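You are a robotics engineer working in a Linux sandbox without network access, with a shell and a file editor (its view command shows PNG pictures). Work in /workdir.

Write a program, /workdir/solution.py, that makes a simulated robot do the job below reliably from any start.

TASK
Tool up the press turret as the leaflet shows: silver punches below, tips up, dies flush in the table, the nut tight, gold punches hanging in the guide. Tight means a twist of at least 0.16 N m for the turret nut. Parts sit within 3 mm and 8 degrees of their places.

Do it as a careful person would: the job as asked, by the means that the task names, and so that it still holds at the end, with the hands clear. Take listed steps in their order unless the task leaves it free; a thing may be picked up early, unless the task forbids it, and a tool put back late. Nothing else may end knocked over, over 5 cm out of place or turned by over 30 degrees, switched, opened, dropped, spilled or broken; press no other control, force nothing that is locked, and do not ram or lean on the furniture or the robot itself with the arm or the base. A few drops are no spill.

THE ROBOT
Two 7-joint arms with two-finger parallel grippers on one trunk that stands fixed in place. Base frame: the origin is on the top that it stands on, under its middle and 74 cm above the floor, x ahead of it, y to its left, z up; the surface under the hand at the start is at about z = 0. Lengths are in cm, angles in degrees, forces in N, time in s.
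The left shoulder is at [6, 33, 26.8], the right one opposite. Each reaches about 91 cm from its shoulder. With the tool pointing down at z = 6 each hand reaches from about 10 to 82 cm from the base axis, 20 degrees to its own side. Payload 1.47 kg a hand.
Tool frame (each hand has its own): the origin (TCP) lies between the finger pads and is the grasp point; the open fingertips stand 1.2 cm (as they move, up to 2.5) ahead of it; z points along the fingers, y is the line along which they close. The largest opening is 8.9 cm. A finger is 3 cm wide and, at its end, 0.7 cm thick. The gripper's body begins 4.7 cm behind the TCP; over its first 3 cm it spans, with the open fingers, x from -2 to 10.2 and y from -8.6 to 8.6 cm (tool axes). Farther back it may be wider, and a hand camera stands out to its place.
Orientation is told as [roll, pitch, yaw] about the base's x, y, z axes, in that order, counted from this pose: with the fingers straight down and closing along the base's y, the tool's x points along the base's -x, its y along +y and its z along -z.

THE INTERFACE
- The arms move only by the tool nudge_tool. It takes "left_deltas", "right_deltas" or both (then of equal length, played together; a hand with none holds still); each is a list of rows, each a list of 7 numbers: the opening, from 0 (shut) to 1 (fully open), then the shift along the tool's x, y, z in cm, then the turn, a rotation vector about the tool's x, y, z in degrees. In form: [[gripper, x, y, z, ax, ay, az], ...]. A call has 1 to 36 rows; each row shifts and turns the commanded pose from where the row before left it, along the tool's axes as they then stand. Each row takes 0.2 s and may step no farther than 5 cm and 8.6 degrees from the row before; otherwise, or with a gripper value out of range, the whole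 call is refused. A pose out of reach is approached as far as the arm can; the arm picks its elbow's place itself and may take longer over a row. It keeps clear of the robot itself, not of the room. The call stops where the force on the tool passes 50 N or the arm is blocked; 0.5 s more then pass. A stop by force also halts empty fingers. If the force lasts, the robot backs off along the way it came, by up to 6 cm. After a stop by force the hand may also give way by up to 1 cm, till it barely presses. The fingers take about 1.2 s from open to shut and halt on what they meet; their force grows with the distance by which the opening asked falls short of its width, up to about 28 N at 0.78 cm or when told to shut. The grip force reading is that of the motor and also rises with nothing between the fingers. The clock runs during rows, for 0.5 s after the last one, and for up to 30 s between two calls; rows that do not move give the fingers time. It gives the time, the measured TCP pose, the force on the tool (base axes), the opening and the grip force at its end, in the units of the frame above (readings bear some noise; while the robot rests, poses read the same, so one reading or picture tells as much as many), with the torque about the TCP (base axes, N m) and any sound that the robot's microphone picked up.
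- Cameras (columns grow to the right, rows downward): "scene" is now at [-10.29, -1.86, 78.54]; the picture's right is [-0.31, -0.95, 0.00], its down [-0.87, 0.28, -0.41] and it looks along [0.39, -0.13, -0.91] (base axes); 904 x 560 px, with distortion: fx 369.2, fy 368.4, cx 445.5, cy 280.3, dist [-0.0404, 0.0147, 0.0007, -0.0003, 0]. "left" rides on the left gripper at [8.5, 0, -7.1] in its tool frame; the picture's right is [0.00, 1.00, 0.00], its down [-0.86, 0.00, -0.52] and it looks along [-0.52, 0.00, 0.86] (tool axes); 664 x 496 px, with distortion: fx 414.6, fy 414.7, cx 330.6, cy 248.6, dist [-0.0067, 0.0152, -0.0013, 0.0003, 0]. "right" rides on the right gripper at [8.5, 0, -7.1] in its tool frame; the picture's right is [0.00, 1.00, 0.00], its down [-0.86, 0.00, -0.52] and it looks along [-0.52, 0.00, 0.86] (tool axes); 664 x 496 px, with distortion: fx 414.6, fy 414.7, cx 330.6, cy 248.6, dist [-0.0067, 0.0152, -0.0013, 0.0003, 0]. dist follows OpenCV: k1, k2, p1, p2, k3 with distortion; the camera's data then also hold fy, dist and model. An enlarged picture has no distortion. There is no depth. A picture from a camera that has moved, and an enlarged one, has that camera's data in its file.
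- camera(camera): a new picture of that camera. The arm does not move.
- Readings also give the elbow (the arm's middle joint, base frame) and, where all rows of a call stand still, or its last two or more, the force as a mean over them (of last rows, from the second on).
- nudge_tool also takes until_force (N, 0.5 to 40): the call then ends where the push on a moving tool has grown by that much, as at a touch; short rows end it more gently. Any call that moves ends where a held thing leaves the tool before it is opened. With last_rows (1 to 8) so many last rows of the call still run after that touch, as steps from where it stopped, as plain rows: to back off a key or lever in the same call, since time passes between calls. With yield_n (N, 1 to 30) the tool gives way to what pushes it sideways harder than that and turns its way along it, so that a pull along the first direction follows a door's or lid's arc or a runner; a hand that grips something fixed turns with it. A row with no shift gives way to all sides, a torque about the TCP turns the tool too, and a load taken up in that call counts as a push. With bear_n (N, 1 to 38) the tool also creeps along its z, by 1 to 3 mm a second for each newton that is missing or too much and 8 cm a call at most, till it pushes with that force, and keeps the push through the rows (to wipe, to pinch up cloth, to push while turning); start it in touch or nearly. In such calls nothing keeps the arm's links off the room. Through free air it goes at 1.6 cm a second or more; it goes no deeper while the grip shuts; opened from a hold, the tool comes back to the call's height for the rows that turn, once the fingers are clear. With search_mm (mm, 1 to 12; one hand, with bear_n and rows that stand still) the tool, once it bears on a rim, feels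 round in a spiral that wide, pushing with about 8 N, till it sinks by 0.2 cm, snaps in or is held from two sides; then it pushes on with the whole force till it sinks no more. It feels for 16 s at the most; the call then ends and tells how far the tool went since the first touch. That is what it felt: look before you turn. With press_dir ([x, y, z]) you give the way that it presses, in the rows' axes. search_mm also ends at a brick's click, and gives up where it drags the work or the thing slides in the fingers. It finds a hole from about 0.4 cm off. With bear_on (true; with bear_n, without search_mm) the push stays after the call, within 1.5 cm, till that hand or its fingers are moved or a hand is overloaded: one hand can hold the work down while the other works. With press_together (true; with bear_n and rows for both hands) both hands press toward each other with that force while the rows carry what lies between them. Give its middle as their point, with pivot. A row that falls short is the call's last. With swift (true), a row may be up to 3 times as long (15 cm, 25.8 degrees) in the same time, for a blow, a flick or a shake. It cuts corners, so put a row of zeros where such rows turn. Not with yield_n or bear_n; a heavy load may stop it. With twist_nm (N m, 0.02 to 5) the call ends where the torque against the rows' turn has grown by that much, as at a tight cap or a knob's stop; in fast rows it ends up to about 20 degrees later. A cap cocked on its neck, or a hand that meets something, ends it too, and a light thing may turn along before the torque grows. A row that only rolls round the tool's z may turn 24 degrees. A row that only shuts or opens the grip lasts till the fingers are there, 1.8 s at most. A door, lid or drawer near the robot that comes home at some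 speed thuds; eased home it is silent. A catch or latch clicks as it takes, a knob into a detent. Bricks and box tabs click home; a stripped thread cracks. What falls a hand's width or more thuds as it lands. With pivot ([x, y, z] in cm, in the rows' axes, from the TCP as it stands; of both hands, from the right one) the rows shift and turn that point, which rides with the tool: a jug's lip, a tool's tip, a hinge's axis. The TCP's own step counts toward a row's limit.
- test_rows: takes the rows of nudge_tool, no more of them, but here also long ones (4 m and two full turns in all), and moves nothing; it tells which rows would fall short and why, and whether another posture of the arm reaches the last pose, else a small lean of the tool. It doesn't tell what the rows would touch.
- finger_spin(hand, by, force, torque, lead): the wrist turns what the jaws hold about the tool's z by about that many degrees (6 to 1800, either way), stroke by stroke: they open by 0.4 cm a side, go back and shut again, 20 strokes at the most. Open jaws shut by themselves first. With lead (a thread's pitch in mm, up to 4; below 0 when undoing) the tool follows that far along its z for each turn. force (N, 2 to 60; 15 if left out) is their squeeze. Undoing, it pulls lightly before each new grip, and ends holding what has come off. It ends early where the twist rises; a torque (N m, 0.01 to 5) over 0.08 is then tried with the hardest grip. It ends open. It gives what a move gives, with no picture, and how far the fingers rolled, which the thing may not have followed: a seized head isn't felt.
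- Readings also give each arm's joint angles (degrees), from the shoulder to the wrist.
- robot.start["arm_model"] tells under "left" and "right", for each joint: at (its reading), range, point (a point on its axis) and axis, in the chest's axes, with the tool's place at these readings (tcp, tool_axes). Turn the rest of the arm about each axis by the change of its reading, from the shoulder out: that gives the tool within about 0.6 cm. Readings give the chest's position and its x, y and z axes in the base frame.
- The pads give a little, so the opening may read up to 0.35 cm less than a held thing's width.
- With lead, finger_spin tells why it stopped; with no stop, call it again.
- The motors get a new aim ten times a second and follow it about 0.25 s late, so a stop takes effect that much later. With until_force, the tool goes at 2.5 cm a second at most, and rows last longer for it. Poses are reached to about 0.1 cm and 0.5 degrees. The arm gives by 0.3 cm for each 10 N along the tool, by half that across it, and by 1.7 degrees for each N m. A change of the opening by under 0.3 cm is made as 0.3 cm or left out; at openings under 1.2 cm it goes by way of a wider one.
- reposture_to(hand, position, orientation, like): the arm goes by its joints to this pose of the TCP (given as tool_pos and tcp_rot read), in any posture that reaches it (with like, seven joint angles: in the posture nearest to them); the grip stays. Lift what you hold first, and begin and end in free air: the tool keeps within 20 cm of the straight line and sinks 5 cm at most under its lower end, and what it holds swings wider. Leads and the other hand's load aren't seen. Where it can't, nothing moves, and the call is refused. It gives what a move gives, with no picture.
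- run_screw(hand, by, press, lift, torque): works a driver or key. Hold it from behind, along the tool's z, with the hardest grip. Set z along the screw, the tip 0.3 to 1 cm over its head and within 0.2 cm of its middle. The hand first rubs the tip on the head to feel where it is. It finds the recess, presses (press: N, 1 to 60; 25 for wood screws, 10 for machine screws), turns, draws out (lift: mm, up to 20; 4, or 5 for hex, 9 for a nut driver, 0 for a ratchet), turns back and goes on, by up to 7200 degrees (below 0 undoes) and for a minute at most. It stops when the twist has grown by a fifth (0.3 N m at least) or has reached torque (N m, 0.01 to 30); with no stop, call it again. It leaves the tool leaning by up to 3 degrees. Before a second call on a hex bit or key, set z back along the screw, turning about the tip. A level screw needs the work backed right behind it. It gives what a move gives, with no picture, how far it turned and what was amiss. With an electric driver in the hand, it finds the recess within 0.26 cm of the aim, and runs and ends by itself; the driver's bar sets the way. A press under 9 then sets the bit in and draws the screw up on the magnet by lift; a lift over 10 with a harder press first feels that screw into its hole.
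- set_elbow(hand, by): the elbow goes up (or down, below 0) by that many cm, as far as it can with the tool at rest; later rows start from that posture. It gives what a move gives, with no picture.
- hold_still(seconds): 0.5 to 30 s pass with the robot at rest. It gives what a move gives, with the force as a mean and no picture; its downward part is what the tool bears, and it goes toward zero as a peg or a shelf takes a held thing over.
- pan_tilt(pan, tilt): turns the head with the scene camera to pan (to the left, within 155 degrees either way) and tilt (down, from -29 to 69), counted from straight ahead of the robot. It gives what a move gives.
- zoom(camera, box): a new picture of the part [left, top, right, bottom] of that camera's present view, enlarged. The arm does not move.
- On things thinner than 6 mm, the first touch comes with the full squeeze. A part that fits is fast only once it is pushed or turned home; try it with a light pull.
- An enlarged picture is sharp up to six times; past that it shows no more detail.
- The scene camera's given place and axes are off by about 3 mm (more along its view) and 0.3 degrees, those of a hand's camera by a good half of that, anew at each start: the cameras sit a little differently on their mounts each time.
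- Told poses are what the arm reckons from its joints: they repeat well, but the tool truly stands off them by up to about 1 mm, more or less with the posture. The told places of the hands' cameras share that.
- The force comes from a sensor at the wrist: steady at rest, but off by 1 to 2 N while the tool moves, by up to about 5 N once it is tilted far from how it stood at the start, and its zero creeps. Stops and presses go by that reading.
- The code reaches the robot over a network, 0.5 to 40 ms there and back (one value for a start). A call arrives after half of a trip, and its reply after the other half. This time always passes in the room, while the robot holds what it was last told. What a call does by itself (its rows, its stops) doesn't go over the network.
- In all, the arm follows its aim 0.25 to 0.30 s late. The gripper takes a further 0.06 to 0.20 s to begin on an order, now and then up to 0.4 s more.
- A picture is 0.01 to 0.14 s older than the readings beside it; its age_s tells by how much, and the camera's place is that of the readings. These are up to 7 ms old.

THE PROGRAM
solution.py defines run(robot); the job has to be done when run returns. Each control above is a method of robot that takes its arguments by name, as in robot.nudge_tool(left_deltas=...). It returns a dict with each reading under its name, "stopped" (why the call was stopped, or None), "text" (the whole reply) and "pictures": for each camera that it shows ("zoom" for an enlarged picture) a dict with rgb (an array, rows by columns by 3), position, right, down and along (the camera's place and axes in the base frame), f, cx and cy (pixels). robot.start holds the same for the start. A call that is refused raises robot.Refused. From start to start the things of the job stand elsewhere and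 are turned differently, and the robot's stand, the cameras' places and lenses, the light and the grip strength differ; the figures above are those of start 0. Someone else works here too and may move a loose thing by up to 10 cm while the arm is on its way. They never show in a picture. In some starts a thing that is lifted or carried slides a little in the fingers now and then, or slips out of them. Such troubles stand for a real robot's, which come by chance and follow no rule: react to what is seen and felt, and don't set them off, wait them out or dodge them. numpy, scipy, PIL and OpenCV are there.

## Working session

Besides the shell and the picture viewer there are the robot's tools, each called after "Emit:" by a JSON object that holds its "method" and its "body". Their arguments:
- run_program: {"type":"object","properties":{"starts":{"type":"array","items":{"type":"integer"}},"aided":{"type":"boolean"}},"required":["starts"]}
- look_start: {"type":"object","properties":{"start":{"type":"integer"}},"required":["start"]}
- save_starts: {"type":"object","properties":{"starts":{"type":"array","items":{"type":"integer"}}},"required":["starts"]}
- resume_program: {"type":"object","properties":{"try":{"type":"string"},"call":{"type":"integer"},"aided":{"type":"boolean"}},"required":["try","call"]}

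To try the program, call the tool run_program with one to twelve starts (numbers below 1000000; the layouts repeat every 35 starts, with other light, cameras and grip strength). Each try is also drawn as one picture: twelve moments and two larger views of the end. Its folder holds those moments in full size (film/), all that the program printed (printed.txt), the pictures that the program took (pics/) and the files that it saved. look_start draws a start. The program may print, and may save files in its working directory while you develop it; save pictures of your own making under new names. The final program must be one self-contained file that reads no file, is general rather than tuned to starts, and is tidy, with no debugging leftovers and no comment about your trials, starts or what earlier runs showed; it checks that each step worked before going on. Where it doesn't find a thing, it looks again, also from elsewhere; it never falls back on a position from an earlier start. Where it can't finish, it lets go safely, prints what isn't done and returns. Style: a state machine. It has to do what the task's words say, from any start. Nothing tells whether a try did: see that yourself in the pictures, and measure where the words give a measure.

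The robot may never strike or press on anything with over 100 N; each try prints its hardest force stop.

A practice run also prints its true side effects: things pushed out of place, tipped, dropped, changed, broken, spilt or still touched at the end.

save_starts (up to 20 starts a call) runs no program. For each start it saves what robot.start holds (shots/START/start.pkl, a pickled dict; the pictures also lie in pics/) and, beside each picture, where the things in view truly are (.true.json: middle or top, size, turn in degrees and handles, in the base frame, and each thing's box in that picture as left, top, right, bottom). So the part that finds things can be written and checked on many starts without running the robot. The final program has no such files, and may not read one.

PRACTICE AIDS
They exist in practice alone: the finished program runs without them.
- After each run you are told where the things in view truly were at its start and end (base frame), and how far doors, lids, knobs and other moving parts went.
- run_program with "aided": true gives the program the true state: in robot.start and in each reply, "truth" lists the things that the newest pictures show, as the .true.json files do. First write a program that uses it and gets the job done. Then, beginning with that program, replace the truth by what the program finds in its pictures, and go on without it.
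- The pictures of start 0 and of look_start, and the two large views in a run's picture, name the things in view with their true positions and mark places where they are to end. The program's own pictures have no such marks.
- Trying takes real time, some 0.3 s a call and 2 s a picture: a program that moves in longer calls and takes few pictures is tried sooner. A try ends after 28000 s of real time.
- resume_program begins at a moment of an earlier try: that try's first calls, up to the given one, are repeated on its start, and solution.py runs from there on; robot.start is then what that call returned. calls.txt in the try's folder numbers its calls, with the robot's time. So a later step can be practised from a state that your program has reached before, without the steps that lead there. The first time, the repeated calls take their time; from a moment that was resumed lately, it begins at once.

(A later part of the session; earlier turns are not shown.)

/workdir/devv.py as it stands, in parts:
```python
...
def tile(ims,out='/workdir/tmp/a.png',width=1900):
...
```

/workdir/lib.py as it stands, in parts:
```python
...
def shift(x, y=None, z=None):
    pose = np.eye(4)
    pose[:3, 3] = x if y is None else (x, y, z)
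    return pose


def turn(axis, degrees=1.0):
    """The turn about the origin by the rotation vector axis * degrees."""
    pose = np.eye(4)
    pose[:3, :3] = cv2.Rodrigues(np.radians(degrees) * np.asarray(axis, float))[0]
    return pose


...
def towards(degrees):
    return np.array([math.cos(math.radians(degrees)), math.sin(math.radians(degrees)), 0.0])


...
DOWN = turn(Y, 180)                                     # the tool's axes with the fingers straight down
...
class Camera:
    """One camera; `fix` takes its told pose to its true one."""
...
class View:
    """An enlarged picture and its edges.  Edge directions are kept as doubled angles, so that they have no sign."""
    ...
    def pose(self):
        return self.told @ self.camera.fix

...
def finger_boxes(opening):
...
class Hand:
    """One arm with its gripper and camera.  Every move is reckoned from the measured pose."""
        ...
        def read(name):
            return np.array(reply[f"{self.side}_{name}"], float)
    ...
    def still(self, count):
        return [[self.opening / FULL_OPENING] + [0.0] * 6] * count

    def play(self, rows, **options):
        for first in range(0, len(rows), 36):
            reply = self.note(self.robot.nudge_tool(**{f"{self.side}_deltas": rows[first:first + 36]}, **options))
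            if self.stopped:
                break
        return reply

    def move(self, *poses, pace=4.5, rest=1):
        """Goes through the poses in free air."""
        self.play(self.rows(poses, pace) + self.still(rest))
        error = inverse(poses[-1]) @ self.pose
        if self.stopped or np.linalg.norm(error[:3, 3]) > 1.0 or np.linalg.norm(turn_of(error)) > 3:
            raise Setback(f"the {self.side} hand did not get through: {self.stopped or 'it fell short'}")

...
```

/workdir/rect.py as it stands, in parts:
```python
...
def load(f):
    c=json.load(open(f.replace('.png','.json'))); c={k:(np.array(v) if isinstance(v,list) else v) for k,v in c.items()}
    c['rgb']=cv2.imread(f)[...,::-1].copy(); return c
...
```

```bash
cd /workdir; cat src/p4_arm.py src/p5_hand.py; cat solution.py; cat devv.py
```

```text
# ---------------------------------------------------------------------------------------------------------------------
# The arm and the gripper
# ---------------------------------------------------------------------------------------------------------------------

FULL_OPENING = 8.9


def fingertip(opening):
    """How far the fingertips stand ahead of the TCP: the fingers swing on links."""
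    return 2.52 - 5.5 + math.sqrt(5.5 ** 2 - ((opening - 1.9) / 2) ** 2)


def finger_boxes(opening):
    tip, inner = fingertip(opening), opening / 2
    boxes = []
    for half_x, y0, y1, back, front in ((1.5, 0, 0.75, 5.0, 0), (1.05, 0.75, 1.4, 4.3, 1.15), (1.45, 0, 1.8, 6.5, 4.1),
                                        (0.7, 1.8, 3.0, 6.5, 5.0), (0.7, 1.0, 5.1, 9.5, 6.3)):
        boxes.append((np.array([-half_x, inner + y0, tip - back]), np.array([half_x, inner + y1, tip - front])))
        boxes.append((np.array([-half_x, -inner - y1, tip - back]), np.array([half_x, -inner - y0, tip - front])))
    return boxes


BODY_BOXES = [(np.array(low), np.array(high)) for low, high in (
    ((-2.4, -5.1, -7.5), (2.4, 5.1, -4.7)), ((-3.0, -5.1, -11.0), (3.0, 5.1, -7.5)),
    ((-3.8, -5.1, -18.0), (3.8, 5.3, -11.0)), ((-6.0, -3.0, -12.5), (-3.0, 3.0, -8.1)),
    ((3.0, -0.8, -12.5), (8.0, 0.8, -8.8)), ((7.4, -1.8, -10.4), (10.3, 1.8, -6.4)))]


def box_skin(low, high, spacing):
    axes = [np.linspace(a, b, max(2, math.ceil((b - a) / spacing) + 1)) for a, b in zip(low, high)]
    points = np.stack(np.meshgrid(*axes), axis=-1).reshape(-1, 3)
    return points[np.any(np.isclose(points, low) | np.isclose(points, high), axis=1)]


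@functools.lru_cache(maxsize=64)
def hand_skin(opening):
    """Points all over the gripper, in the tool's frame."""
    return np.vstack([box_skin(*box, 0.76) for box in finger_boxes(opening)] + [box_skin(*box, 1.3) for box in BODY_BOXES])


def part_skin(shape):
    levels = np.linspace(0, shape.length, math.ceil(shape.length) + 1)
    radii = [shape.radii[np.abs(shape.heights - z) < 0.6].max(initial=np.interp(z, shape.heights, shape.radii)) for z in levels]
    return np.vstack([circle(0, 0, radius, z, 0.8)[0] for radius, z in zip(radii, levels)])


class Arm:
    """The kinematics of one arm."""

    def __init__(self, model, chest):
        self.zero, self.limits = np.array(model["at"]), np.array(model["range"])
        self.points, self.axes = place(chest, model["point"]), np.array(model["axis"]) @ chest[:3, :3].T
        self.tool = shift(model["tcp"])
        self.tool[:3, :3] = Rotation.from_matrix(np.array(model["tool_axes"]).T).as_matrix()
        self.tool = chest @ self.tool
        self.shoulder = self.points[0]

    def forward(self, joints):
        """The tool's pose, and a point and the axis of each joint."""
        pose, points, axes = np.eye(4), np.empty((7, 3)), np.empty((7, 3))
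        for k, degrees in enumerate(joints - self.zero):
            points[k], axes[k] = place(pose, self.points[k]), pose[:3, :3] @ self.axes[k]
            link = turn(self.axes[k], degrees)
            link[:3, 3] = self.points[k] - link[:3, :3] @ self.points[k]
            pose = pose @ link
        return pose @ self.tool, points, axes

    def solve(self, goal, joints, rounds=25):
        """The joint angles nearest to the given ones that put the tool at the goal, or None."""
        for _ in range(rounds):
            pose, points, axes = self.forward(joints)
            error = np.r_[goal[:3, 3] - pose[:3, 3], 25 * cv2.Rodrigues(goal[:3, :3] @ pose[:3, :3].T)[0].ravel()]
            if np.abs(error).max() < 0.15:
                return joints
            jacobian = np.c_[np.cross(axes, pose[:3, 3] - points), 25 * axes].T
            step = np.degrees(jacobian.T @ np.linalg.solve(jacobian @ jacobian.T + 4 * np.eye(6), error))
            joints = np.clip(joints + step / max(1, np.abs(step).max() / 25), *self.limits.T)
        return None

    def posture(self, goal):
        """The elbow-up posture for the goal, or None where it is out of reach."""
        bearing = heading(goal[:3, 3] - 22 * goal[:3, 2] - self.shoulder)
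        joints = np.array([bearing * np.sign(self.axes[0, 2]), 0, 0, 100, 0, 80, 0.0])
        pose, _, axes = self.forward(joints)
        spin = np.dot(turn_of(aligned(goal, pose[:3, 2]) @ inverse(pose)), axes[6])
        for last in (spin, spin - math.copysign(360, spin)):
            joints[6] = np.clip(last, *self.limits[6])
            solved = self.solve(goal, joints)
            if solved is not None or abs(spin) < 130:
                return solved
        return None

    def strain(self, joints):
        """Zero for an easy posture; 1 and more close to a joint's limit, at full stretch or with a straight wrist."""
        room = np.minimum(joints - self.limits[:, 0], self.limits[:, 1] - joints)
        room[3] = min(room[3] + 4, joints[3] - 26)
        room[4] = min(room[4], 100 - abs(joints[4]))
        room[5] = min(room[5], joints[5] - 4)
        return float(np.sum(np.maximum(0, (26 - room) / 18) ** 2))

    def balls(self, joints):
        """The middles of balls, of LINK_RADIUS, that cover the wrist and the forearm."""
        pose, points, _ = self.forward(joints)
        heel = pose[:3, 3] - 23 * pose[:3, 2]
        return np.array([pose[:3, 3] - 19 * pose[:3, 2], heel, (heel + points[4]) / 2,
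                         *(points[4] + t * (points[3] - points[4]) for t in (0, 0.2, 0.4, 0.7, 1))])


LINK_RADIUS = 6.5


# ---------------------------------------------------------------------------------------------------------------------
# Moving a hand and taking pictures
# ---------------------------------------------------------------------------------------------------------------------

class Setback(Exception):
    """A step did not work out."""


def enlarged(robot, camera, box, boxes=()):
    box = np.clip(np.ravel(box), 0, np.tile(camera.size, 2))
    return View(camera, robot.zoom(camera=camera.name, box=[float(edge) for edge in box])["pictures"]["zoom"], boxes)


def box_around(camera, pose, points, most=6.0):
    """The box round these points in the picture of a camera at this pose, for an enlargement of `most` at the most."""
    local = place(inverse(pose), points)
    uv = np.clip(camera.f * local[:, :2] / np.maximum(local[:, 2:], 1.0) + camera.centre, 0, camera.size)
    half = np.maximum(np.ptp(uv, axis=0) / 2, camera.size / 2 / most)
    middle = np.clip((uv.min(axis=0) + uv.max(axis=0)) / 2, half, camera.size - half)
    return [middle - half, middle + half]


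def surroundings(shape, pose, margin, top=None):
    """Points that enclose the shape, or its part below `top`, with a margin."""
    return place(pose, np.vstack([circle(0, 0, shape.radius + margin, z, 1.0)[0]
                                  for z in (-margin, (shape.length if top is None else top) + margin)]))


class Hand:
    """One arm with its gripper and camera.  Every move is reckoned from the measured pose."""

    def __init__(self, robot, side):
        start = robot.start
        chest = shift(start["chest position"])
        chest[:3, :3] = Rotation.from_matrix(np.array(start["chest axes"]).T).as_matrix()
        self.robot, self.side, self.sign = robot, side, 1 if side == "left" else -1
        self.arm = Arm(start["arm_model"][side], chest)
        self.camera = Camera(side, start["pictures"][side])
        self.note(start)
        self.mount = inverse(self.pose) @ told_pose(start["pictures"][side])
        self.opening = FULL_OPENING

    def note(self, reply):
        def read(name):
            return np.array(reply[f"{self.side}_{name}"], float)
        self.pose = shift(read("tool_pos"))
        self.pose[:3, :3] = Rotation.from_euler("xyz", read("tcp_rot"), degrees=True).as_matrix() @ DOWN[:3, :3]
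        self.joints, self.force, self.torque = read("joint angles"), read("contact_force"), read("ft_torque")
        self.width, self.stopped = float(read("width")), reply["stopped"]
        return reply

    def rows(self, poses, pace, start=None):
        """Rows through the poses, of at most `pace` cm each."""
        rows, here = [], self.pose if start is None else start
        for pose in poses:
            step, spin = pose[:3, 3] - here[:3, 3], turn_of(inverse(here) @ pose)
            count = max(1, math.ceil(np.linalg.norm(step) / pace), math.ceil(np.linalg.norm(spin) / 8.4))
            for _ in range(count):
                rows.append([self.opening / FULL_OPENING, *(here[:3, :3].T @ step / count), *(spin / count)])
                here = shift(step / count) @ here @ turn(spin / count)
        return [[float(number) for number in row] for row in rows]

    def still(self, count):
        return [[self.opening / FULL_OPENING] + [0.0] * 6] * count

    def play(self, rows, **options):
        for first in range(0, len(rows), 36):
            reply = self.note(self.robot.nudge_tool(**{f"{self.side}_deltas": rows[first:first + 36]}, **options))
            if self.stopped:
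                break
        return reply

    def move(self, *poses, pace=4.5, rest=1):
        """Goes through the poses in free air."""
        self.play(self.rows(poses, pace) + self.still(rest))
        error = inverse(poses[-1]) @ self.pose
        if self.stopped or np.linalg.norm(error[:3, 3]) > 1.0 or np.linalg.norm(turn_of(error)) > 3:
            raise Setback(f"the {self.side} hand did not get through: {self.stopped or 'it fell short'}")

    def feel(self, pose, force, pace=0.3):
        """Goes towards the pose until the push has grown by the force; tells whether it touched something."""
        self.play(self.rows([pose], pace), until_force=force)
        return bool(self.stopped)

    def grip(self, opening):
        self.opening = float(np.clip(opening, 0, FULL_OPENING))
        self.play(self.still(1))

    def look(self, points, most=6.0):
        """An enlarged picture of the points."""
        return self.picture(box_around(self.camera, self.pose @ self.mount, points, most))

    def picture(self, box):
        return enlarged(self.robot, self.camera, box, [(self.pose, *box) for box in finger_boxes(self.width)[:6]])


import sys,os; sys.path.insert(0,'/workdir')
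from lib import *
import pickle
def ori(p,yaw,tilt=0): return shift(p)@turn(Z,yaw)@DOWN@turn(Y,tilt)
def swing(h,p,y0,y1,t0,t1):
    a=h.pose[:3,3]; n=int(max(abs(y1-y0)/8,np.linalg.norm(np.array(p)-a)/4.4,abs(t1-t0)/8,1))+1
    h.move(*[ori(a+(np.array(p)-a)*k/n,y0+(y1-y0)*k/n,t0+(t1-t0)*k/n) for k in range(1,n+1)],rest=2); h.y=y1;h.t=t1
def go(h,p,y,t=0): swing(h,p,h.y,y,h.t,t)
def run(robot):
    H={s:Hand(robot,s) for s in ('left','right')}; L,R=H['left'],H['right']; D={}
    for h in H.values(): h.y=h.t=0
    def keep(k,v): D.setdefault(k,[]).append(dict(cam=v.camera.name,rgb=v.rgb,position=v.told[:3,3],right=v.told[:3,0],down=v.told[:3,1],along=v.told[:3,2],f=v.f,cx=v.centre[0],cy=v.centre[1],tool=H[v.camera.name].pose if v.camera.name in H else None,w=H[v.camera.name].width if v.camera.name in H else None))
    def see(h,k,sh,p,top=None): keep(k,h.look(surroundings(sh,shift(p),.5,top)))
    hub=[25.5,-13,.8]
    go(R,[25,-58,40],-100)
    for z,ys in ((25,(10,130,250)),(40,(250,130,10))):
        for y in ys: go(L,[25.5,-13,z],y); see(L,'hub',HUB,hub,5)
    for y in (10,130,250):
        go(L,np.array([25.5,-13,26])-14*towards(y),y,-10); see(L,'hub2',HUB,hub,5)
    for y in (200,100,20):
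        go(L,np.array([39.3,-22.8,23])-3*towards(y),y,0); see(L,'table',TABLE,[39.3,-22.8,.8])
    go(L,[30,-3,30],20)
    for y in (20,100):
        go(L,np.array([41,1.1,13])-3*towards(y),y,-10); see(L,'lower',LOWER,[41,1.1,.8]); see(L,'die',DIE,[41.7,-4.9,.8]); see(L,'die2',DIE,[38.3,5.6,.8])
    go(L,[36,5,14],200,0); see(L,'lower2',LOWER,[25.8,2.7,.8]);see(L,'die2',DIE,[38.3,5.6,.8])
    go(L,[36,5,28],20,0)
    for p,y,t in (([42,-12.8,14],0,0),([40,-8,14],-20,0),([43,-6,15],-30,10)):
        go(L,p,y,t); keep('nut',L.look(surroundings(NUT,shift(45.1,-12.8,.6),.6)))
    go(L,[35,0,31],90,0)
    for yy in (17,-3):
        go(L,[27,yy,31.5],180,31)
        for b in itertools.product((0,332),(0,248)): keep('survey',L.picture([b[0],b[1],b[0]+332,b[1]+248]))
    go(L,[25,58,40],150,0)
    for z,ys in ((25,(-40,-160,-280)),(40,(-280,-160,-40))):
        for y in ys:
            if R.pose[1,3]<-30: go(R,[25.5,-13,38],y)
            go(R,[25.5,-13,z],y); see(R,'hub',HUB,hub,5)
    for y in (-40,-130,-220):
        go(R,np.array([37.1,-38.9,20])-1*towards(y),y,0); see(R,'guide',GUIDE,[37.1,-38.9,.8])
    for y in (-220,-130,-40):
        go(R,np.array([28.9,-25.4,15])-2*towards(y)+[0,-2,0],y,0); see(R,'upper',UPPER,[28.9,-25.4,.8]); see(R,'upper2',UPPER,[27.3,-30.2,.8])
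    go(R,[30,-30,33],-100,0)
    for yy in (-23,-43):
        go(R,[27,yy,31.5],-180,31)
        for b in itertools.product((0,332),(0,248)): keep('survey',R.picture([b[0],b[1],b[0]+332,b[1]+248]))
    go(R,[25,-58,40],-150,0)
    r=robot.pan_tilt(pan=0,tilt=60); cam=Camera('scene',robot.start['pictures']['scene'])
    keep('scene',enlarged(robot,cam,[0,0,904,560]))
    for b in itertools.product((150,375),(130,270)): keep('scene',enlarged(robot,cam,[b[0]+100,b[1],b[0]+100+226*1.2,b[1]+140*1.2]))
    pickle.dump(D,open('D.pkl','wb'))
import json,cv2,numpy as np,glob
def loadpic(f):
    c=json.load(open(f.replace('.png','.json'))); c={k:(np.array(v) if isinstance(v,list) else v) for k,v in c.items()}
    c['rgb']=cv2.imread(f)[...,::-1].copy(); return c
def overlay(view,items,crop=None,scale=1.0,pad=15):
    im=cv2.resize(view.rgb,None,fx=scale,fy=scale,interpolation=cv2.INTER_CUBIC); allp=[]
    for it in items:
        shape,pose=it[:2]
        pts,uv,depth,n=view.drawn(shape,pose,shape.spacing); sh=view.shows(uv,depth)
        if sh.sum()<2: continue
        uv=uv[sh];n=n[sh]; off,sure=view.nearest_edges(uv,n,max(1,0.02*view.f/np.median(depth)))
        allp.append(uv)
        for p,s in zip(uv,sure):
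            col=it[2] if len(it)>2 else ((0,255,0) if s>.4 else (255,0,0))
            cv2.circle(im,tuple(np.round(((p+.5)*scale-.5)*16).astype(int)),12,col,-1,cv2.LINE_AA,4)
    if crop and allp:
        a=np.vstack(allp)*scale; lo=np.maximum(a.min(0)-pad,0).astype(int); hi=(a.max(0)+pad).astype(int); im=im[lo[1]:hi[1],lo[0]:hi[0]]
    return im
def tile(ims,out='/workdir/tmp/a.png',width=1900):
    rows=[[]];w=0
    for i in ims:
        if w+i.shape[1]>width and rows[-1]: rows.append([]);w=0
        rows[-1].append(i);w+=i.shape[1]+3
    R=[]
    for r in rows:
        h=max(i.shape[0] for i in r); R.append(np.hstack([np.pad(i,((0,h-i.shape[0]+3),(0,3),(0,0))) for i in r]))
    W=max(r.shape[1] for r in R); cv2.imwrite(out,np.vstack([np.pad(r,((0,0),(0,W-r.shape[1]),(0,0))) for r in R])[...,::-1])
```

```bash
cd /workdir; ls runs; ls runs/009_start0; cat runs/009_start0/calls.txt | cut -c1-600; cat runs/009_start0/printed.txt
```

```text
003_start1
004_start0
005_start0
006_start0
007_start0
008_start1
009_start0
calls.txt
film
film.png
pics
printed.txt
solution.py
1 3.6 s nudge_tool
2 5.0 s nudge_tool
Traceback (most recent call last):
  File "solution.py", line 17, in run
    for y in ys: go(L,[25.5,-13,z],y); see(L,'hub',HUB,hub,5)
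                 ~~^^^^^^^^^^^^^^^^^^
  File "solution.py", line 8, in go
    def go(h,p,y,t=0): swing(h,p,h.y,y,h.t,t)
                       ~~~~~^^^^^^^^^^^^^^^^^
  File "solution.py", line 7, in swing
    h.move(*[ori(a+(np.array(p)-a)*k/n,y0+(y1-y0)*k/n,t0+(t1-t0)*k/n) for k in range(1,n+1)],rest=2); h.y=y1;h.t=t1
    ~~~~~~^^^^^^^^^^^^^^^^^^^^^^^^^^^^^^^^^^^^^^^^^^^^^^^^^^^^^^^^^^^^^^^^^^^^^^^^^^^^^^^^^^^^^^^^^^
  File "/workdir/lib.py", line 605, in move
    raise Setback(f"the {self.side} hand did not get through: {self.stopped or 'it fell short'}")
lib.Setback: the left hand did not get through: it fell short
```

```bash
cd /workdir; cp solution.py collect.py; cat > solution.py <<'E'
import sys,os; sys.path.insert(0,'/workdir')
from lib import *
np.set_printoptions(precision=2,suppress=True,linewidth=200)
def ori(p,yaw,tilt=0): return shift(p)@turn(Z,yaw)@DOWN@turn(Y,tilt)
def run(robot):
    L=Hand(robot,'left'); R=Hand(robot,'right')
    print(L.pose)
    a=L.pose[:3,3]; p=np.array([25.5,-13,25]); n=4
    poses=[ori(a+(p-a)*k/n,10*k/n) for k in range(1,n+1)]
    rows=L.rows(poses,4.5); print(np.array(rows))
    print(robot.test_rows(left_deltas=rows)['text'])
    r=L.play(rows+L.still(2)); print(r['text']); print(L.pose)
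    r=L.play(L.still(2)); print(r['text']); print(L.pose)
E
```

```text
(no output)
```

Emit:
{"method": "run_program", "body": {"starts": [0]}}

```text
start 0: the program ran to its end; ended at 3 s after 3 calls; force stops 0; side effects: none; picture: runs/010_start0/film.png
truly, at the start (base frame, cm): die table middle [39.3, -22.8, 4.4], turned 17.0 degrees; punch guide middle [37.1, -38.9, 2.6], turned 101.0 degrees; lower punch middle [33.9, -7.7, 4.2], turned -122.0 degrees; turret die middle [22.1, 7.2, 1.7], turned -91.0 degrees; lower punch middle [25.8, 2.7, 4.2], turned 146.0 degrees; turret die middle [41.7, -4.9, 1.7], turned -114.0 degrees; upper punch middle [27.3, -30.2, 4.2], turned -99.0 degrees; lower punch middle [41.0, 1.1, 4.2], turned 87.0 degrees; turret die middle [38.3, 5.6, 1.7], turned -100.0 degrees; upper punch middle [25.3, -24.0, 4.2], turned 151.0 degrees; lower punch middle [24.8, 13.5, 4.2], turned 149.0 degrees; turret die middle [35.0, 9.9, 1.7], turned 101.0 degrees; upper punch middle [28.9, -25.4, 4.2], turned 79.0 degrees; lower punch middle [8.3, 21.3, 3.4], turned -80.0 degrees; turret die middle [44.0, 14.7, 1.3], turned -81.0 degrees; turret nut middle [45.1, -12.8, 1.5], turned -98.0 degrees
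truly, at the end (base frame, cm): die table middle [39.3, -22.8, 4.4], turned 17.0 degrees; punch guide middle [37.1, -38.9, 2.6], turned 101.0 degrees; lower punch middle [33.9, -7.7, 4.2], turned -122.0 degrees; turret die middle [22.1, 7.2, 1.7], turned -91.0 degrees; lower punch middle [25.8, 2.7, 4.2], turned 146.0 degrees; turret die middle [41.7, -4.9, 1.7], turned -114.0 degrees; upper punch middle [27.3, -30.2, 4.2], turned -99.0 degrees; lower punch middle [41.0, 1.1, 4.2], turned 87.0 degrees; turret die middle [38.3, 5.6, 1.7], turned -100.0 degrees; upper punch middle [25.3, -24.0, 4.2], turned 151.0 degrees; lower punch middle [24.8, 13.5, 4.2], turned 149.0 degrees; turret die middle [35.0, 9.9, 1.7], turned 101.0 degrees; upper punch middle [28.9, -25.4, 4.2], turned 79.0 degrees; lower punch middle [8.3, 21.3, 3.4], turned -80.0 degrees; turret die middle [44.0, 14.7, 1.3], turned -81.0 degrees; turret nut middle [45.1, -12.8, 1.5], turned -98.0 degrees
[[-1.    0.    0.   31.92]
 [ 0.    1.    0.   -2.86]
 [-0.    0.   -1.   38.08]
 [ 0.    0.    0.    1.  ]]
[[ 1.    1.61 -2.53  3.27 -0.    0.   -2.5 ]
 [ 1.    1.71 -2.46  3.27 -0.    0.   -2.5 ]
 [ 1.    1.82 -2.39  3.27 -0.    0.   -2.5 ]
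 [ 1.    1.92 -2.3   3.27 -0.   -0.   -2.5 ]]
every row is in reach
clock: 1.8
left_tool_pos: [25.5, -13.03, 24.96]
left_tcp_rot: [0.1, 0.0, 9.9]
left_contact_force: [0.1, -0.1, 0.0]
left_mean force: [0.22, -0.61, -0.24]
left_ft_torque: [0.01, 0.02, 0.0]
left_width: 8.87
left_finger_force: 0.0
left_joint angles: [47.8, 5.4, 20.0, 107.3, -2.0, 67.7, -101.5]
left_elbow: [9.78, 26.11, 55.51]
right_tool_pos: [35.06, -53.62, 37.1]
right_tcp_rot: [0.0, 0.0, 0.0]
right_contact_force: [0.1, -0.2, -0.1]
right_mean force: [-0.03, 0.01, 0.02]
right_ft_torque: [0.02, 0.01, 0.0]
right_width: 8.87
right_finger_force: 0.1
right_joint angles: [-54.9, -23.9, 14.9, 115.9, 6.0, 87.4, 138.6]
right_elbow: [2.89, -26.29, 55.59]
left joints allow a turn about the tool's z of: [70.0, -270.0]
chest position: [-0.01, 0.0, 26.8]
chest axes: [[1.0, 0.0, 0.0], [0.0, 1.0, 0.0], [0.0, 0.0, 1.0]]
head pan, tilt: [-18.0, 65.6]
[[ -0.99  -0.17  -0.    25.5 ]
 [ -0.17   0.99   0.   -13.03]
 [ -0.     0.    -1.    24.96]
 [  0.     0.     0.     1.  ]]
clock: 2.8
left_tool_pos: [25.52, -13.02, 25.0]
left_tcp_rot: [0.1, 0.0, 9.9]
left_contact_force: [0.1, -0.1, 0.1]
left_mean force: [0.14, -0.16, 0.13]
left_ft_torque: [0.01, 0.03, 0.01]
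left_width: 8.87
left_finger_force: 0.0
left_joint angles: [47.8, 5.3, 20.0, 107.3, -2.0, 67.7, -101.6]
left_elbow: [9.78, 26.11, 55.51]
right_tool_pos: [35.06, -53.62, 37.1]
right_tcp_rot: [0.0, 0.0, 0.0]
right_contact_force: [0.0, -0.3, 0.0]
right_mean force: [-0.03, -0.04, -0.03]
right_ft_torque: [0.04, 0.0, 0.0]
right_width: 8.87
right_finger_force: 0.0
right_joint angles: [-54.9, -23.9, 14.9, 115.9, 6.0, 87.4, 138.6]
right_elbow: [2.89, -26.29, 55.59]
left joints allow a turn about the tool's z of: [70.0, -270.0]
chest position: [-0.01, 0.0, 26.8]
chest axes: [[1.0, 0.0, 0.0], [0.0, 1.0, 0.0], [0.0, 0.0, 1.0]]
head pan, tilt: [-18.0, 65.6]
[[ -0.99  -0.17  -0.    25.52]
 [ -0.17   0.99   0.   -13.02]
 [ -0.     0.    -1.    25.  ]
 [  0.     0.     0.     1.  ]]
```

```bash
cd /workdir; cat > solution.py <<'E'
import sys,os; sys.path.insert(0,'/workdir')
from lib import *
np.set_printoptions(precision=2,suppress=True,linewidth=200)
def ori(p,yaw,tilt=0): return shift(p)@turn(Z,yaw)@DOWN@turn(Y,tilt)
def swing(h,p,y0,y1,t0,t1):
    a=h.pose[:3,3]; n=int(max(abs(y1-y0)/8,np.linalg.norm(np.array(p)-a)/4.4,abs(t1-t0)/8,1))+1
    rows=h.rows([ori(a+(np.array(p)-a)*k/n,y0+(y1-y0)*k/n,t0+(t1-t0)*k/n) for k in range(1,n+1)],4.5)
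    print(np.array(rows))
    r=h.play(rows+h.still(2)); h.y=y1;h.t=t1; print(r['text'])
def go(h,p,y,t=0): swing(h,p,h.y,y,h.t,t)
def run(robot):
    L=Hand(robot,'left'); R=Hand(robot,'right')
    for h in (L,R): h.y=h.t=0
    go(R,[25,-58,40],-100)
    go(L,[25.5,-13,25],10)
E
```

```text
(no output)
```

Emit:
{"method": "run_program", "body": {"starts": [0]}}

```text
start 0: the program ran to its end; ended at 5 s after 2 calls; force stops 0; side effects: none; picture: runs/011_start0/film.png
truly, at the start (base frame, cm): die table middle [39.3, -22.8, 4.4], turned 17.0 degrees; punch guide middle [37.1, -38.9, 2.6], turned 101.0 degrees; lower punch middle [33.9, -7.7, 4.2], turned -122.0 degrees; turret die middle [22.1, 7.2, 1.7], turned -91.0 degrees; lower punch middle [25.8, 2.7, 4.2], turned 146.0 degrees; turret die middle [41.7, -4.9, 1.7], turned -114.0 degrees; upper punch middle [27.3, -30.2, 4.2], turned -99.0 degrees; lower punch middle [41.0, 1.1, 4.2], turned 87.0 degrees; turret die middle [38.3, 5.6, 1.7], turned -100.0 degrees; upper punch middle [25.3, -24.0, 4.2], turned 151.0 degrees; lower punch middle [24.8, 13.5, 4.2], turned 149.0 degrees; turret die middle [35.0, 9.9, 1.7], turned 101.0 degrees; upper punch middle [28.9, -25.4, 4.2], turned 79.0 degrees; lower punch middle [8.3, 21.3, 3.4], turned -80.0 degrees; turret die middle [44.0, 14.7, 1.3], turned -81.0 degrees; turret nut middle [45.1, -12.8, 1.5], turned -98.0 degrees
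truly, at the end (base frame, cm): die table middle [39.3, -22.8, 4.4], turned 17.0 degrees; punch guide middle [37.1, -38.9, 2.6], turned 101.0 degrees; lower punch middle [33.9, -7.7, 4.2], turned -122.0 degrees; turret die middle [22.1, 7.2, 1.7], turned -91.0 degrees; upper punch middle [22.3, -34.2, 4.2], turned 126.0 degrees; lower punch middle [25.8, 2.7, 4.2], turned 146.0 degrees; turret die middle [41.7, -4.9, 1.7], turned -114.0 degrees; upper punch middle [27.3, -30.2, 4.2], turned -99.0 degrees; lower punch middle [41.0, 1.1, 4.2], turned 87.0 degrees; turret die middle [38.3, 5.6, 1.7], turned -100.0 degrees; upper punch middle [25.3, -24.0, 4.2], turned 151.0 degrees; lower punch middle [24.8, 13.5, 4.2], turned 149.0 degrees; turret die middle [35.0, 9.9, 1.7], turned 101.0 degrees; upper punch middle [28.9, -25.4, 4.2], turned 79.0 degrees; lower punch middle [8.3, 21.3, 3.4], turned -80.0 degrees; turret die middle [44.0, 14.7, 1.3], turned -81.0 degrees
-0.22  0.    0.    7.69]
 [ 1.    0.66 -0.53 -0.22  0.   -0.    7.69]
 [ 1.    0.58 -0.61 -0.22  0.    0.    7.69]
 [ 1.    0.49 -0.69 -0.22  0.    0.    7.69]
 [ 1.    0.4  -0.75 -0.22  0.    0.    7.69]
 [ 1.    0.29 -0.79 -0.22  0.    0.    7.69]
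 [ 1.    0.18 -0.82 -0.22  0.   -0.    7.69]
 [ 1.    0.07 -0.84 -0.22  0.    0.    7.69]
 [ 1.   -0.04 -0.84 -0.22  0.    0.    7.69]
 [ 1.   -0.15 -0.83 -0.22  0.    0.    7.69]
 [ 1.   -0.26 -0.8  -0.22  0.   -0.    7.69]
 [ 1.   -0.37 -0.76 -0.22  0.    0.    7.69]]
clock: 3.6
left_tool_pos: [31.92, -2.86, 38.08]
left_tcp_rot: [-0.1, 0.0, 0.0]
left_contact_force: [-0.1, -0.1, -0.2]
left_mean force: [-0.02, 0.01, 0.02]
left_ft_torque: [0.01, -0.02, 0.0]
left_width: 8.87
left_finger_force: 0.1
left_joint angles: [41.6, -6.3, 11.7, 98.6, 1.3, 87.5, -126.9]
left_elbow: [6.68, 30.9, 56.52]
right_tool_pos: [25.09, -57.98, 39.92]
right_tcp_rot: [0.1, 0.0, -99.8]
right_contact_force: [0.1, -0.4, -0.1]
right_mean force: [0.25, 0.05, -0.03]
right_ft_torque: [0.05, 0.01, 0.0]
right_width: 8.87
right_finger_force: 0.0
right_joint angles: [-148.4, -64.4, 40.5, 111.3, 42.1, 118.9, 175.2]
right_elbow: [28.8, -23.0, 43.09]
right joints allow a turn about the tool's z of: [20.0, -360.0]
chest position: [-0.01, 0.0, 26.8]
chest axes: [[1.0, 0.0, 0.0], [0.0, 1.0, 0.0], [0.0, 0.0, 1.0]]
head pan, tilt: [-18.0, 65.6]
[[ 1.    1.28 -2.03  2.62 -0.    0.   -2.  ]
 [ 1.    1.35 -1.98  2.62 -0.   -0.   -2.  ]
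 [ 1.    1.42 -1.93  2.62 -0.   -0.   -2.  ]
 [ 1.    1.49 -1.88  2.62 -0.    0.   -2.  ]
 [ 1.    1.55 -1.83  2.62 -0.   -0.   -2.  ]]
clock: 5.0
left_tool_pos: [27.75, -9.46, 29.5]
left_tcp_rot: [0.1, 0.1, 6.3]
left_contact_force: [0.4, 0.0, 0.1]
left_ft_torque: [-0.01, 0.05, -0.01]
left_width: 8.87
left_finger_force: 0.0
left_joint angles: [45.4, -0.3, 17.4, 106.1, 0.1, 74.3, -111.0]
left_elbow: [8.3, 28.42, 56.1]
left hand out of reach, approached as far as the arm can: row 4 (row 4: the arm would meet the other arm; short by 2.7 cm and 2.0 degrees)
right_tool_pos: [25.07, -57.99, 39.93]
right_tcp_rot: [0.1, 0.0, -99.8]
right_contact_force: [0.1, -0.4, -0.1]
right_ft_torque: [0.05, 0.02, 0.0]
right_width: 8.87
right_finger_force: 0.0
right_joint angles: [-148.4, -64.4, 40.5, 111.3, 42.1, 118.9, 175.2]
right_elbow: [28.8, -23.0, 43.09]
left joints allow a turn about the tool's z of: [60.0, -40.0]
chest position: [-0.01, 0.0, 26.8]
chest axes: [[1.0, 0.0, 0.0], [0.0, 1.0, 0.0], [0.0, 0.0, 1.0]]
head pan, tilt: [-18.0, 65.6]
```

```bash
cd /workdir; python3 - <<'E'
s=open('collect.py').read()
s=s.replace("go(R,[25,-58,40],-100)","go(R,[25,-58,40],60)")
s=s.replace("((25,(-40,-160,-280)),(40,(-280,-160,-40)))","((25,(80,200,320)),(40,(320,200,80)))")
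s=s.replace("for y in (-40,-130,-220)","for y in (220,130,40)").replace("for y in (-220,-130,-40)","for y in (50,140,230)")
s=s.replace("go(R,[30,-30,33],-100,0)","go(R,[30,-30,33],180,0)").replace("go(R,[27,yy,31.5],-180,31)","go(R,[27,yy,31.5],180,31)").replace("go(R,[25,-58,40],-150,0)","go(R,[25,-58,40],100,0)")
open('solution.py','w').write(s); open('collect.py','w').write(s)
E
```

```text
(no output)
```

Emit:
{"method": "run_program", "body": {"starts": [0]}}

```text
start 0: the program crashed; ended at 25 s after 14 calls; force stops 0; side effects: none; picture: runs/012_start0/film.png
truly, at the start (base frame, cm): die table middle [39.3, -22.8, 4.4], turned 17.0 degrees; punch guide middle [37.1, -38.9, 2.6], turned 101.0 degrees; lower punch middle [33.9, -7.7, 4.2], turned -122.0 degrees; turret die middle [22.1, 7.2, 1.7], turned -91.0 degrees; lower punch middle [25.8, 2.7, 4.2], turned 146.0 degrees; turret die middle [41.7, -4.9, 1.7], turned -114.0 degrees; upper punch middle [27.3, -30.2, 4.2], turned -99.0 degrees; lower punch middle [41.0, 1.1, 4.2], turned 87.0 degrees; turret die middle [38.3, 5.6, 1.7], turned -100.0 degrees; upper punch middle [25.3, -24.0, 4.2], turned 151.0 degrees; lower punch middle [24.8, 13.5, 4.2], turned 149.0 degrees; turret die middle [35.0, 9.9, 1.7], turned 101.0 degrees; upper punch middle [28.9, -25.4, 4.2], turned 79.0 degrees; lower punch middle [8.3, 21.3, 3.4], turned -80.0 degrees; turret die middle [44.0, 14.7, 1.3], turned -81.0 degrees; turret nut middle [45.1, -12.8, 1.5], turned -98.0 degrees
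truly, at the end (base frame, cm): die table middle [39.3, -22.8, 4.4], turned 17.0 degrees; punch guide middle [37.1, -38.9, 2.6], turned 101.0 degrees; lower punch middle [33.9, -7.7, 4.2], turned -122.0 degrees; turret die middle [22.1, 7.2, 1.7], turned -91.0 degrees; upper punch middle [22.3, -34.2, 4.2], turned 126.0 degrees; lower punch middle [25.8, 2.7, 4.2], turned 146.0 degrees; turret die middle [41.7, -4.9, 1.7], turned -114.0 degrees; upper punch middle [27.3, -30.2, 4.2], turned -99.0 degrees; lower punch middle [41.0, 1.1, 4.2], turned 87.0 degrees; turret die middle [38.3, 5.6, 1.7], turned -100.0 degrees; upper punch middle [25.3, -24.0, 4.2], turned 151.0 degrees; lower punch middle [24.8, 13.5, 4.2], turned 149.0 degrees; turret die middle [35.0, 9.9, 1.7], turned 101.0 degrees; upper punch middle [28.9, -25.4, 4.2], turned 79.0 degrees; lower punch middle [8.3, 21.3, 3.4], turned -80.0 degrees; turret die middle [44.0, 14.7, 1.3], turned -81.0 degrees
Traceback (most recent call last):
  File "solution.py", line 19, in run
    go(L,np.array([25.5,-13,26])-14*towards(y),y,-10); see(L,'hub2',HUB,hub,5)
    ~~^^^^^^^^^^^^^^^^^^^^^^^^^^^^^^^^^^^^^^^^^^^^^^^
  File "solution.py", line 8, in go
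    def go(h,p,y,t=0): swing(h,p,h.y,y,h.t,t)
                       ~~~~~^^^^^^^^^^^^^^^^^
  File "solution.py", line 7, in swing
    h.move(*[ori(a+(np.array(p)-a)*k/n,y0+(y1-y0)*k/n,t0+(t1-t0)*k/n) for k in range(1,n+1)],rest=2); h.y=y1;h.t=t1
    ~~~~~~^^^^^^^^^^^^^^^^^^^^^^^^^^^^^^^^^^^^^^^^^^^^^^^^^^^^^^^^^^^^^^^^^^^^^^^^^^^^^^^^^^^^^^^^^^
  File "/workdir/lib.py", line 605, in move
    raise Setback(f"the {self.side} hand did not get through: {self.stopped or 'it fell short'}")
lib.Setback: the left hand did not get through: it fell short
```

```bash
cd /workdir; python3 - <<'E'
s=open('collect.py').read()
s=s.replace("""    h.move(*[ori(a+(np.array(p)-a)*k/n,y0+(y1-y0)*k/n,t0+(t1-t0)*k/n) for k in range(1,n+1)],rest=2); h.y=y1;h.t=t1""",
"""    r=h.play(h.rows([ori(a+(np.array(p)-a)*k/n,y0+(y1-y0)*k/n,t0+(t1-t0)*k/n) for k in range(1,n+1)],4.5)+h.still(2)); h.y=y1;h.t=t1
    for l in r['text'].split('\\n'):
        if 'reach' in l or 'stop' in l: print(p,y1,t1,l,h.joints)""")
s=s.replace("for y in (10,130,250):\n        go(L,np.array([25.5,-13,26])-14*towards(y),y,-10)","for y in (100,180,260):\n        go(L,np.array([25.5,-13,26])-14*towards(y),y,-10)")
open('solution.py','w').write(s); open('collect.py','w').write(s)
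E
```

```text
(no output)
```

Emit:
{"method": "run_program", "body": {"starts": [0]}}

```text
start 0: the program ran to its end; ended at 135 s after 102 calls; force stops 0; side effects: none; picture: runs/013_start0/film.png
truly, at the start (base frame, cm): die table middle [39.3, -22.8, 4.4], turned 17.0 degrees; punch guide middle [37.1, -38.9, 2.6], turned 101.0 degrees; lower punch middle [33.9, -7.7, 4.2], turned -122.0 degrees; turret die middle [22.1, 7.2, 1.7], turned -91.0 degrees; lower punch middle [25.8, 2.7, 4.2], turned 146.0 degrees; turret die middle [41.7, -4.9, 1.7], turned -114.0 degrees; upper punch middle [27.3, -30.2, 4.2], turned -99.0 degrees; lower punch middle [41.0, 1.1, 4.2], turned 87.0 degrees; turret die middle [38.3, 5.6, 1.7], turned -100.0 degrees; upper punch middle [25.3, -24.0, 4.2], turned 151.0 degrees; lower punch middle [24.8, 13.5, 4.2], turned 149.0 degrees; turret die middle [35.0, 9.9, 1.7], turned 101.0 degrees; upper punch middle [28.9, -25.4, 4.2], turned 79.0 degrees; lower punch middle [8.3, 21.3, 3.4], turned -80.0 degrees; turret die middle [44.0, 14.7, 1.3], turned -81.0 degrees; turret nut middle [45.1, -12.8, 1.5], turned -98.0 degrees
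truly, at the end (base frame, cm): die table middle [39.3, -22.8, 4.4], turned 17.0 degrees; punch guide middle [37.1, -38.9, 2.6], turned 101.0 degrees; lower punch middle [33.9, -7.7, 4.2], turned -122.0 degrees; turret die middle [22.1, 7.2, 1.7], turned -91.0 degrees; upper punch middle [22.3, -34.2, 4.2], turned 126.0 degrees; lower punch middle [25.8, 2.7, 4.2], turned 146.0 degrees; turret die middle [41.7, -4.9, 1.7], turned -114.0 degrees; upper punch middle [27.3, -30.2, 4.2], turned -99.0 degrees; lower punch middle [41.0, 1.1, 4.2], turned 87.0 degrees; turret die middle [38.3, 5.6, 1.7], turned -100.0 degrees; upper punch middle [25.3, -24.0, 4.2], turned 151.0 degrees; lower punch middle [24.8, 13.5, 4.2], turned 149.0 degrees; turret die middle [35.0, 9.9, 1.7], turned 101.0 degrees; upper punch middle [28.9, -25.4, 4.2], turned 79.0 degrees; lower punch middle [8.3, 21.3, 3.4], turned -80.0 degrees; turret die middle [44.0, 14.7, 1.3], turned -81.0 degrees
```

```bash
cd /workdir; cat runs/013_start0/printed.txt; cat > t3.py <<'E'
from lib import *; from devv import *; import pickle
np.set_printoptions(precision=3,suppress=True,linewidth=200)
D=pickle.load(open('runs/013_start0/D.pkl','rb'))
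st=pickle.load(open('shots/0/start.pkl','rb'))
cams={n:Camera(n,st['pictures'][n]) for n in ('left','right','scene')}
def V(k): return [View(cams[d['cam']],d,[(d['tool'],*b) for b in finger_boxes(d['w'])[:6]] if d['tool'] is not None else ()) for d in D[k]]
if __name__=='__main__':
    print({k:len(v) for k,v in D.items()})
    tile([d['rgb'] for k in ('hub','hub2') for d in D[k]][:6]+[d['rgb'] for d in D['hub2']],width=2010)
E
python3 t3.py
```

```text
{'hub': 12, 'hub2': 3, 'table': 3, 'lower': 2, 'die': 2, 'die2': 3, 'lower2': 1, 'nut': 3, 'survey': 16, 'guide': 3, 'upper': 3, 'upper2': 3, 'scene': 5}
```

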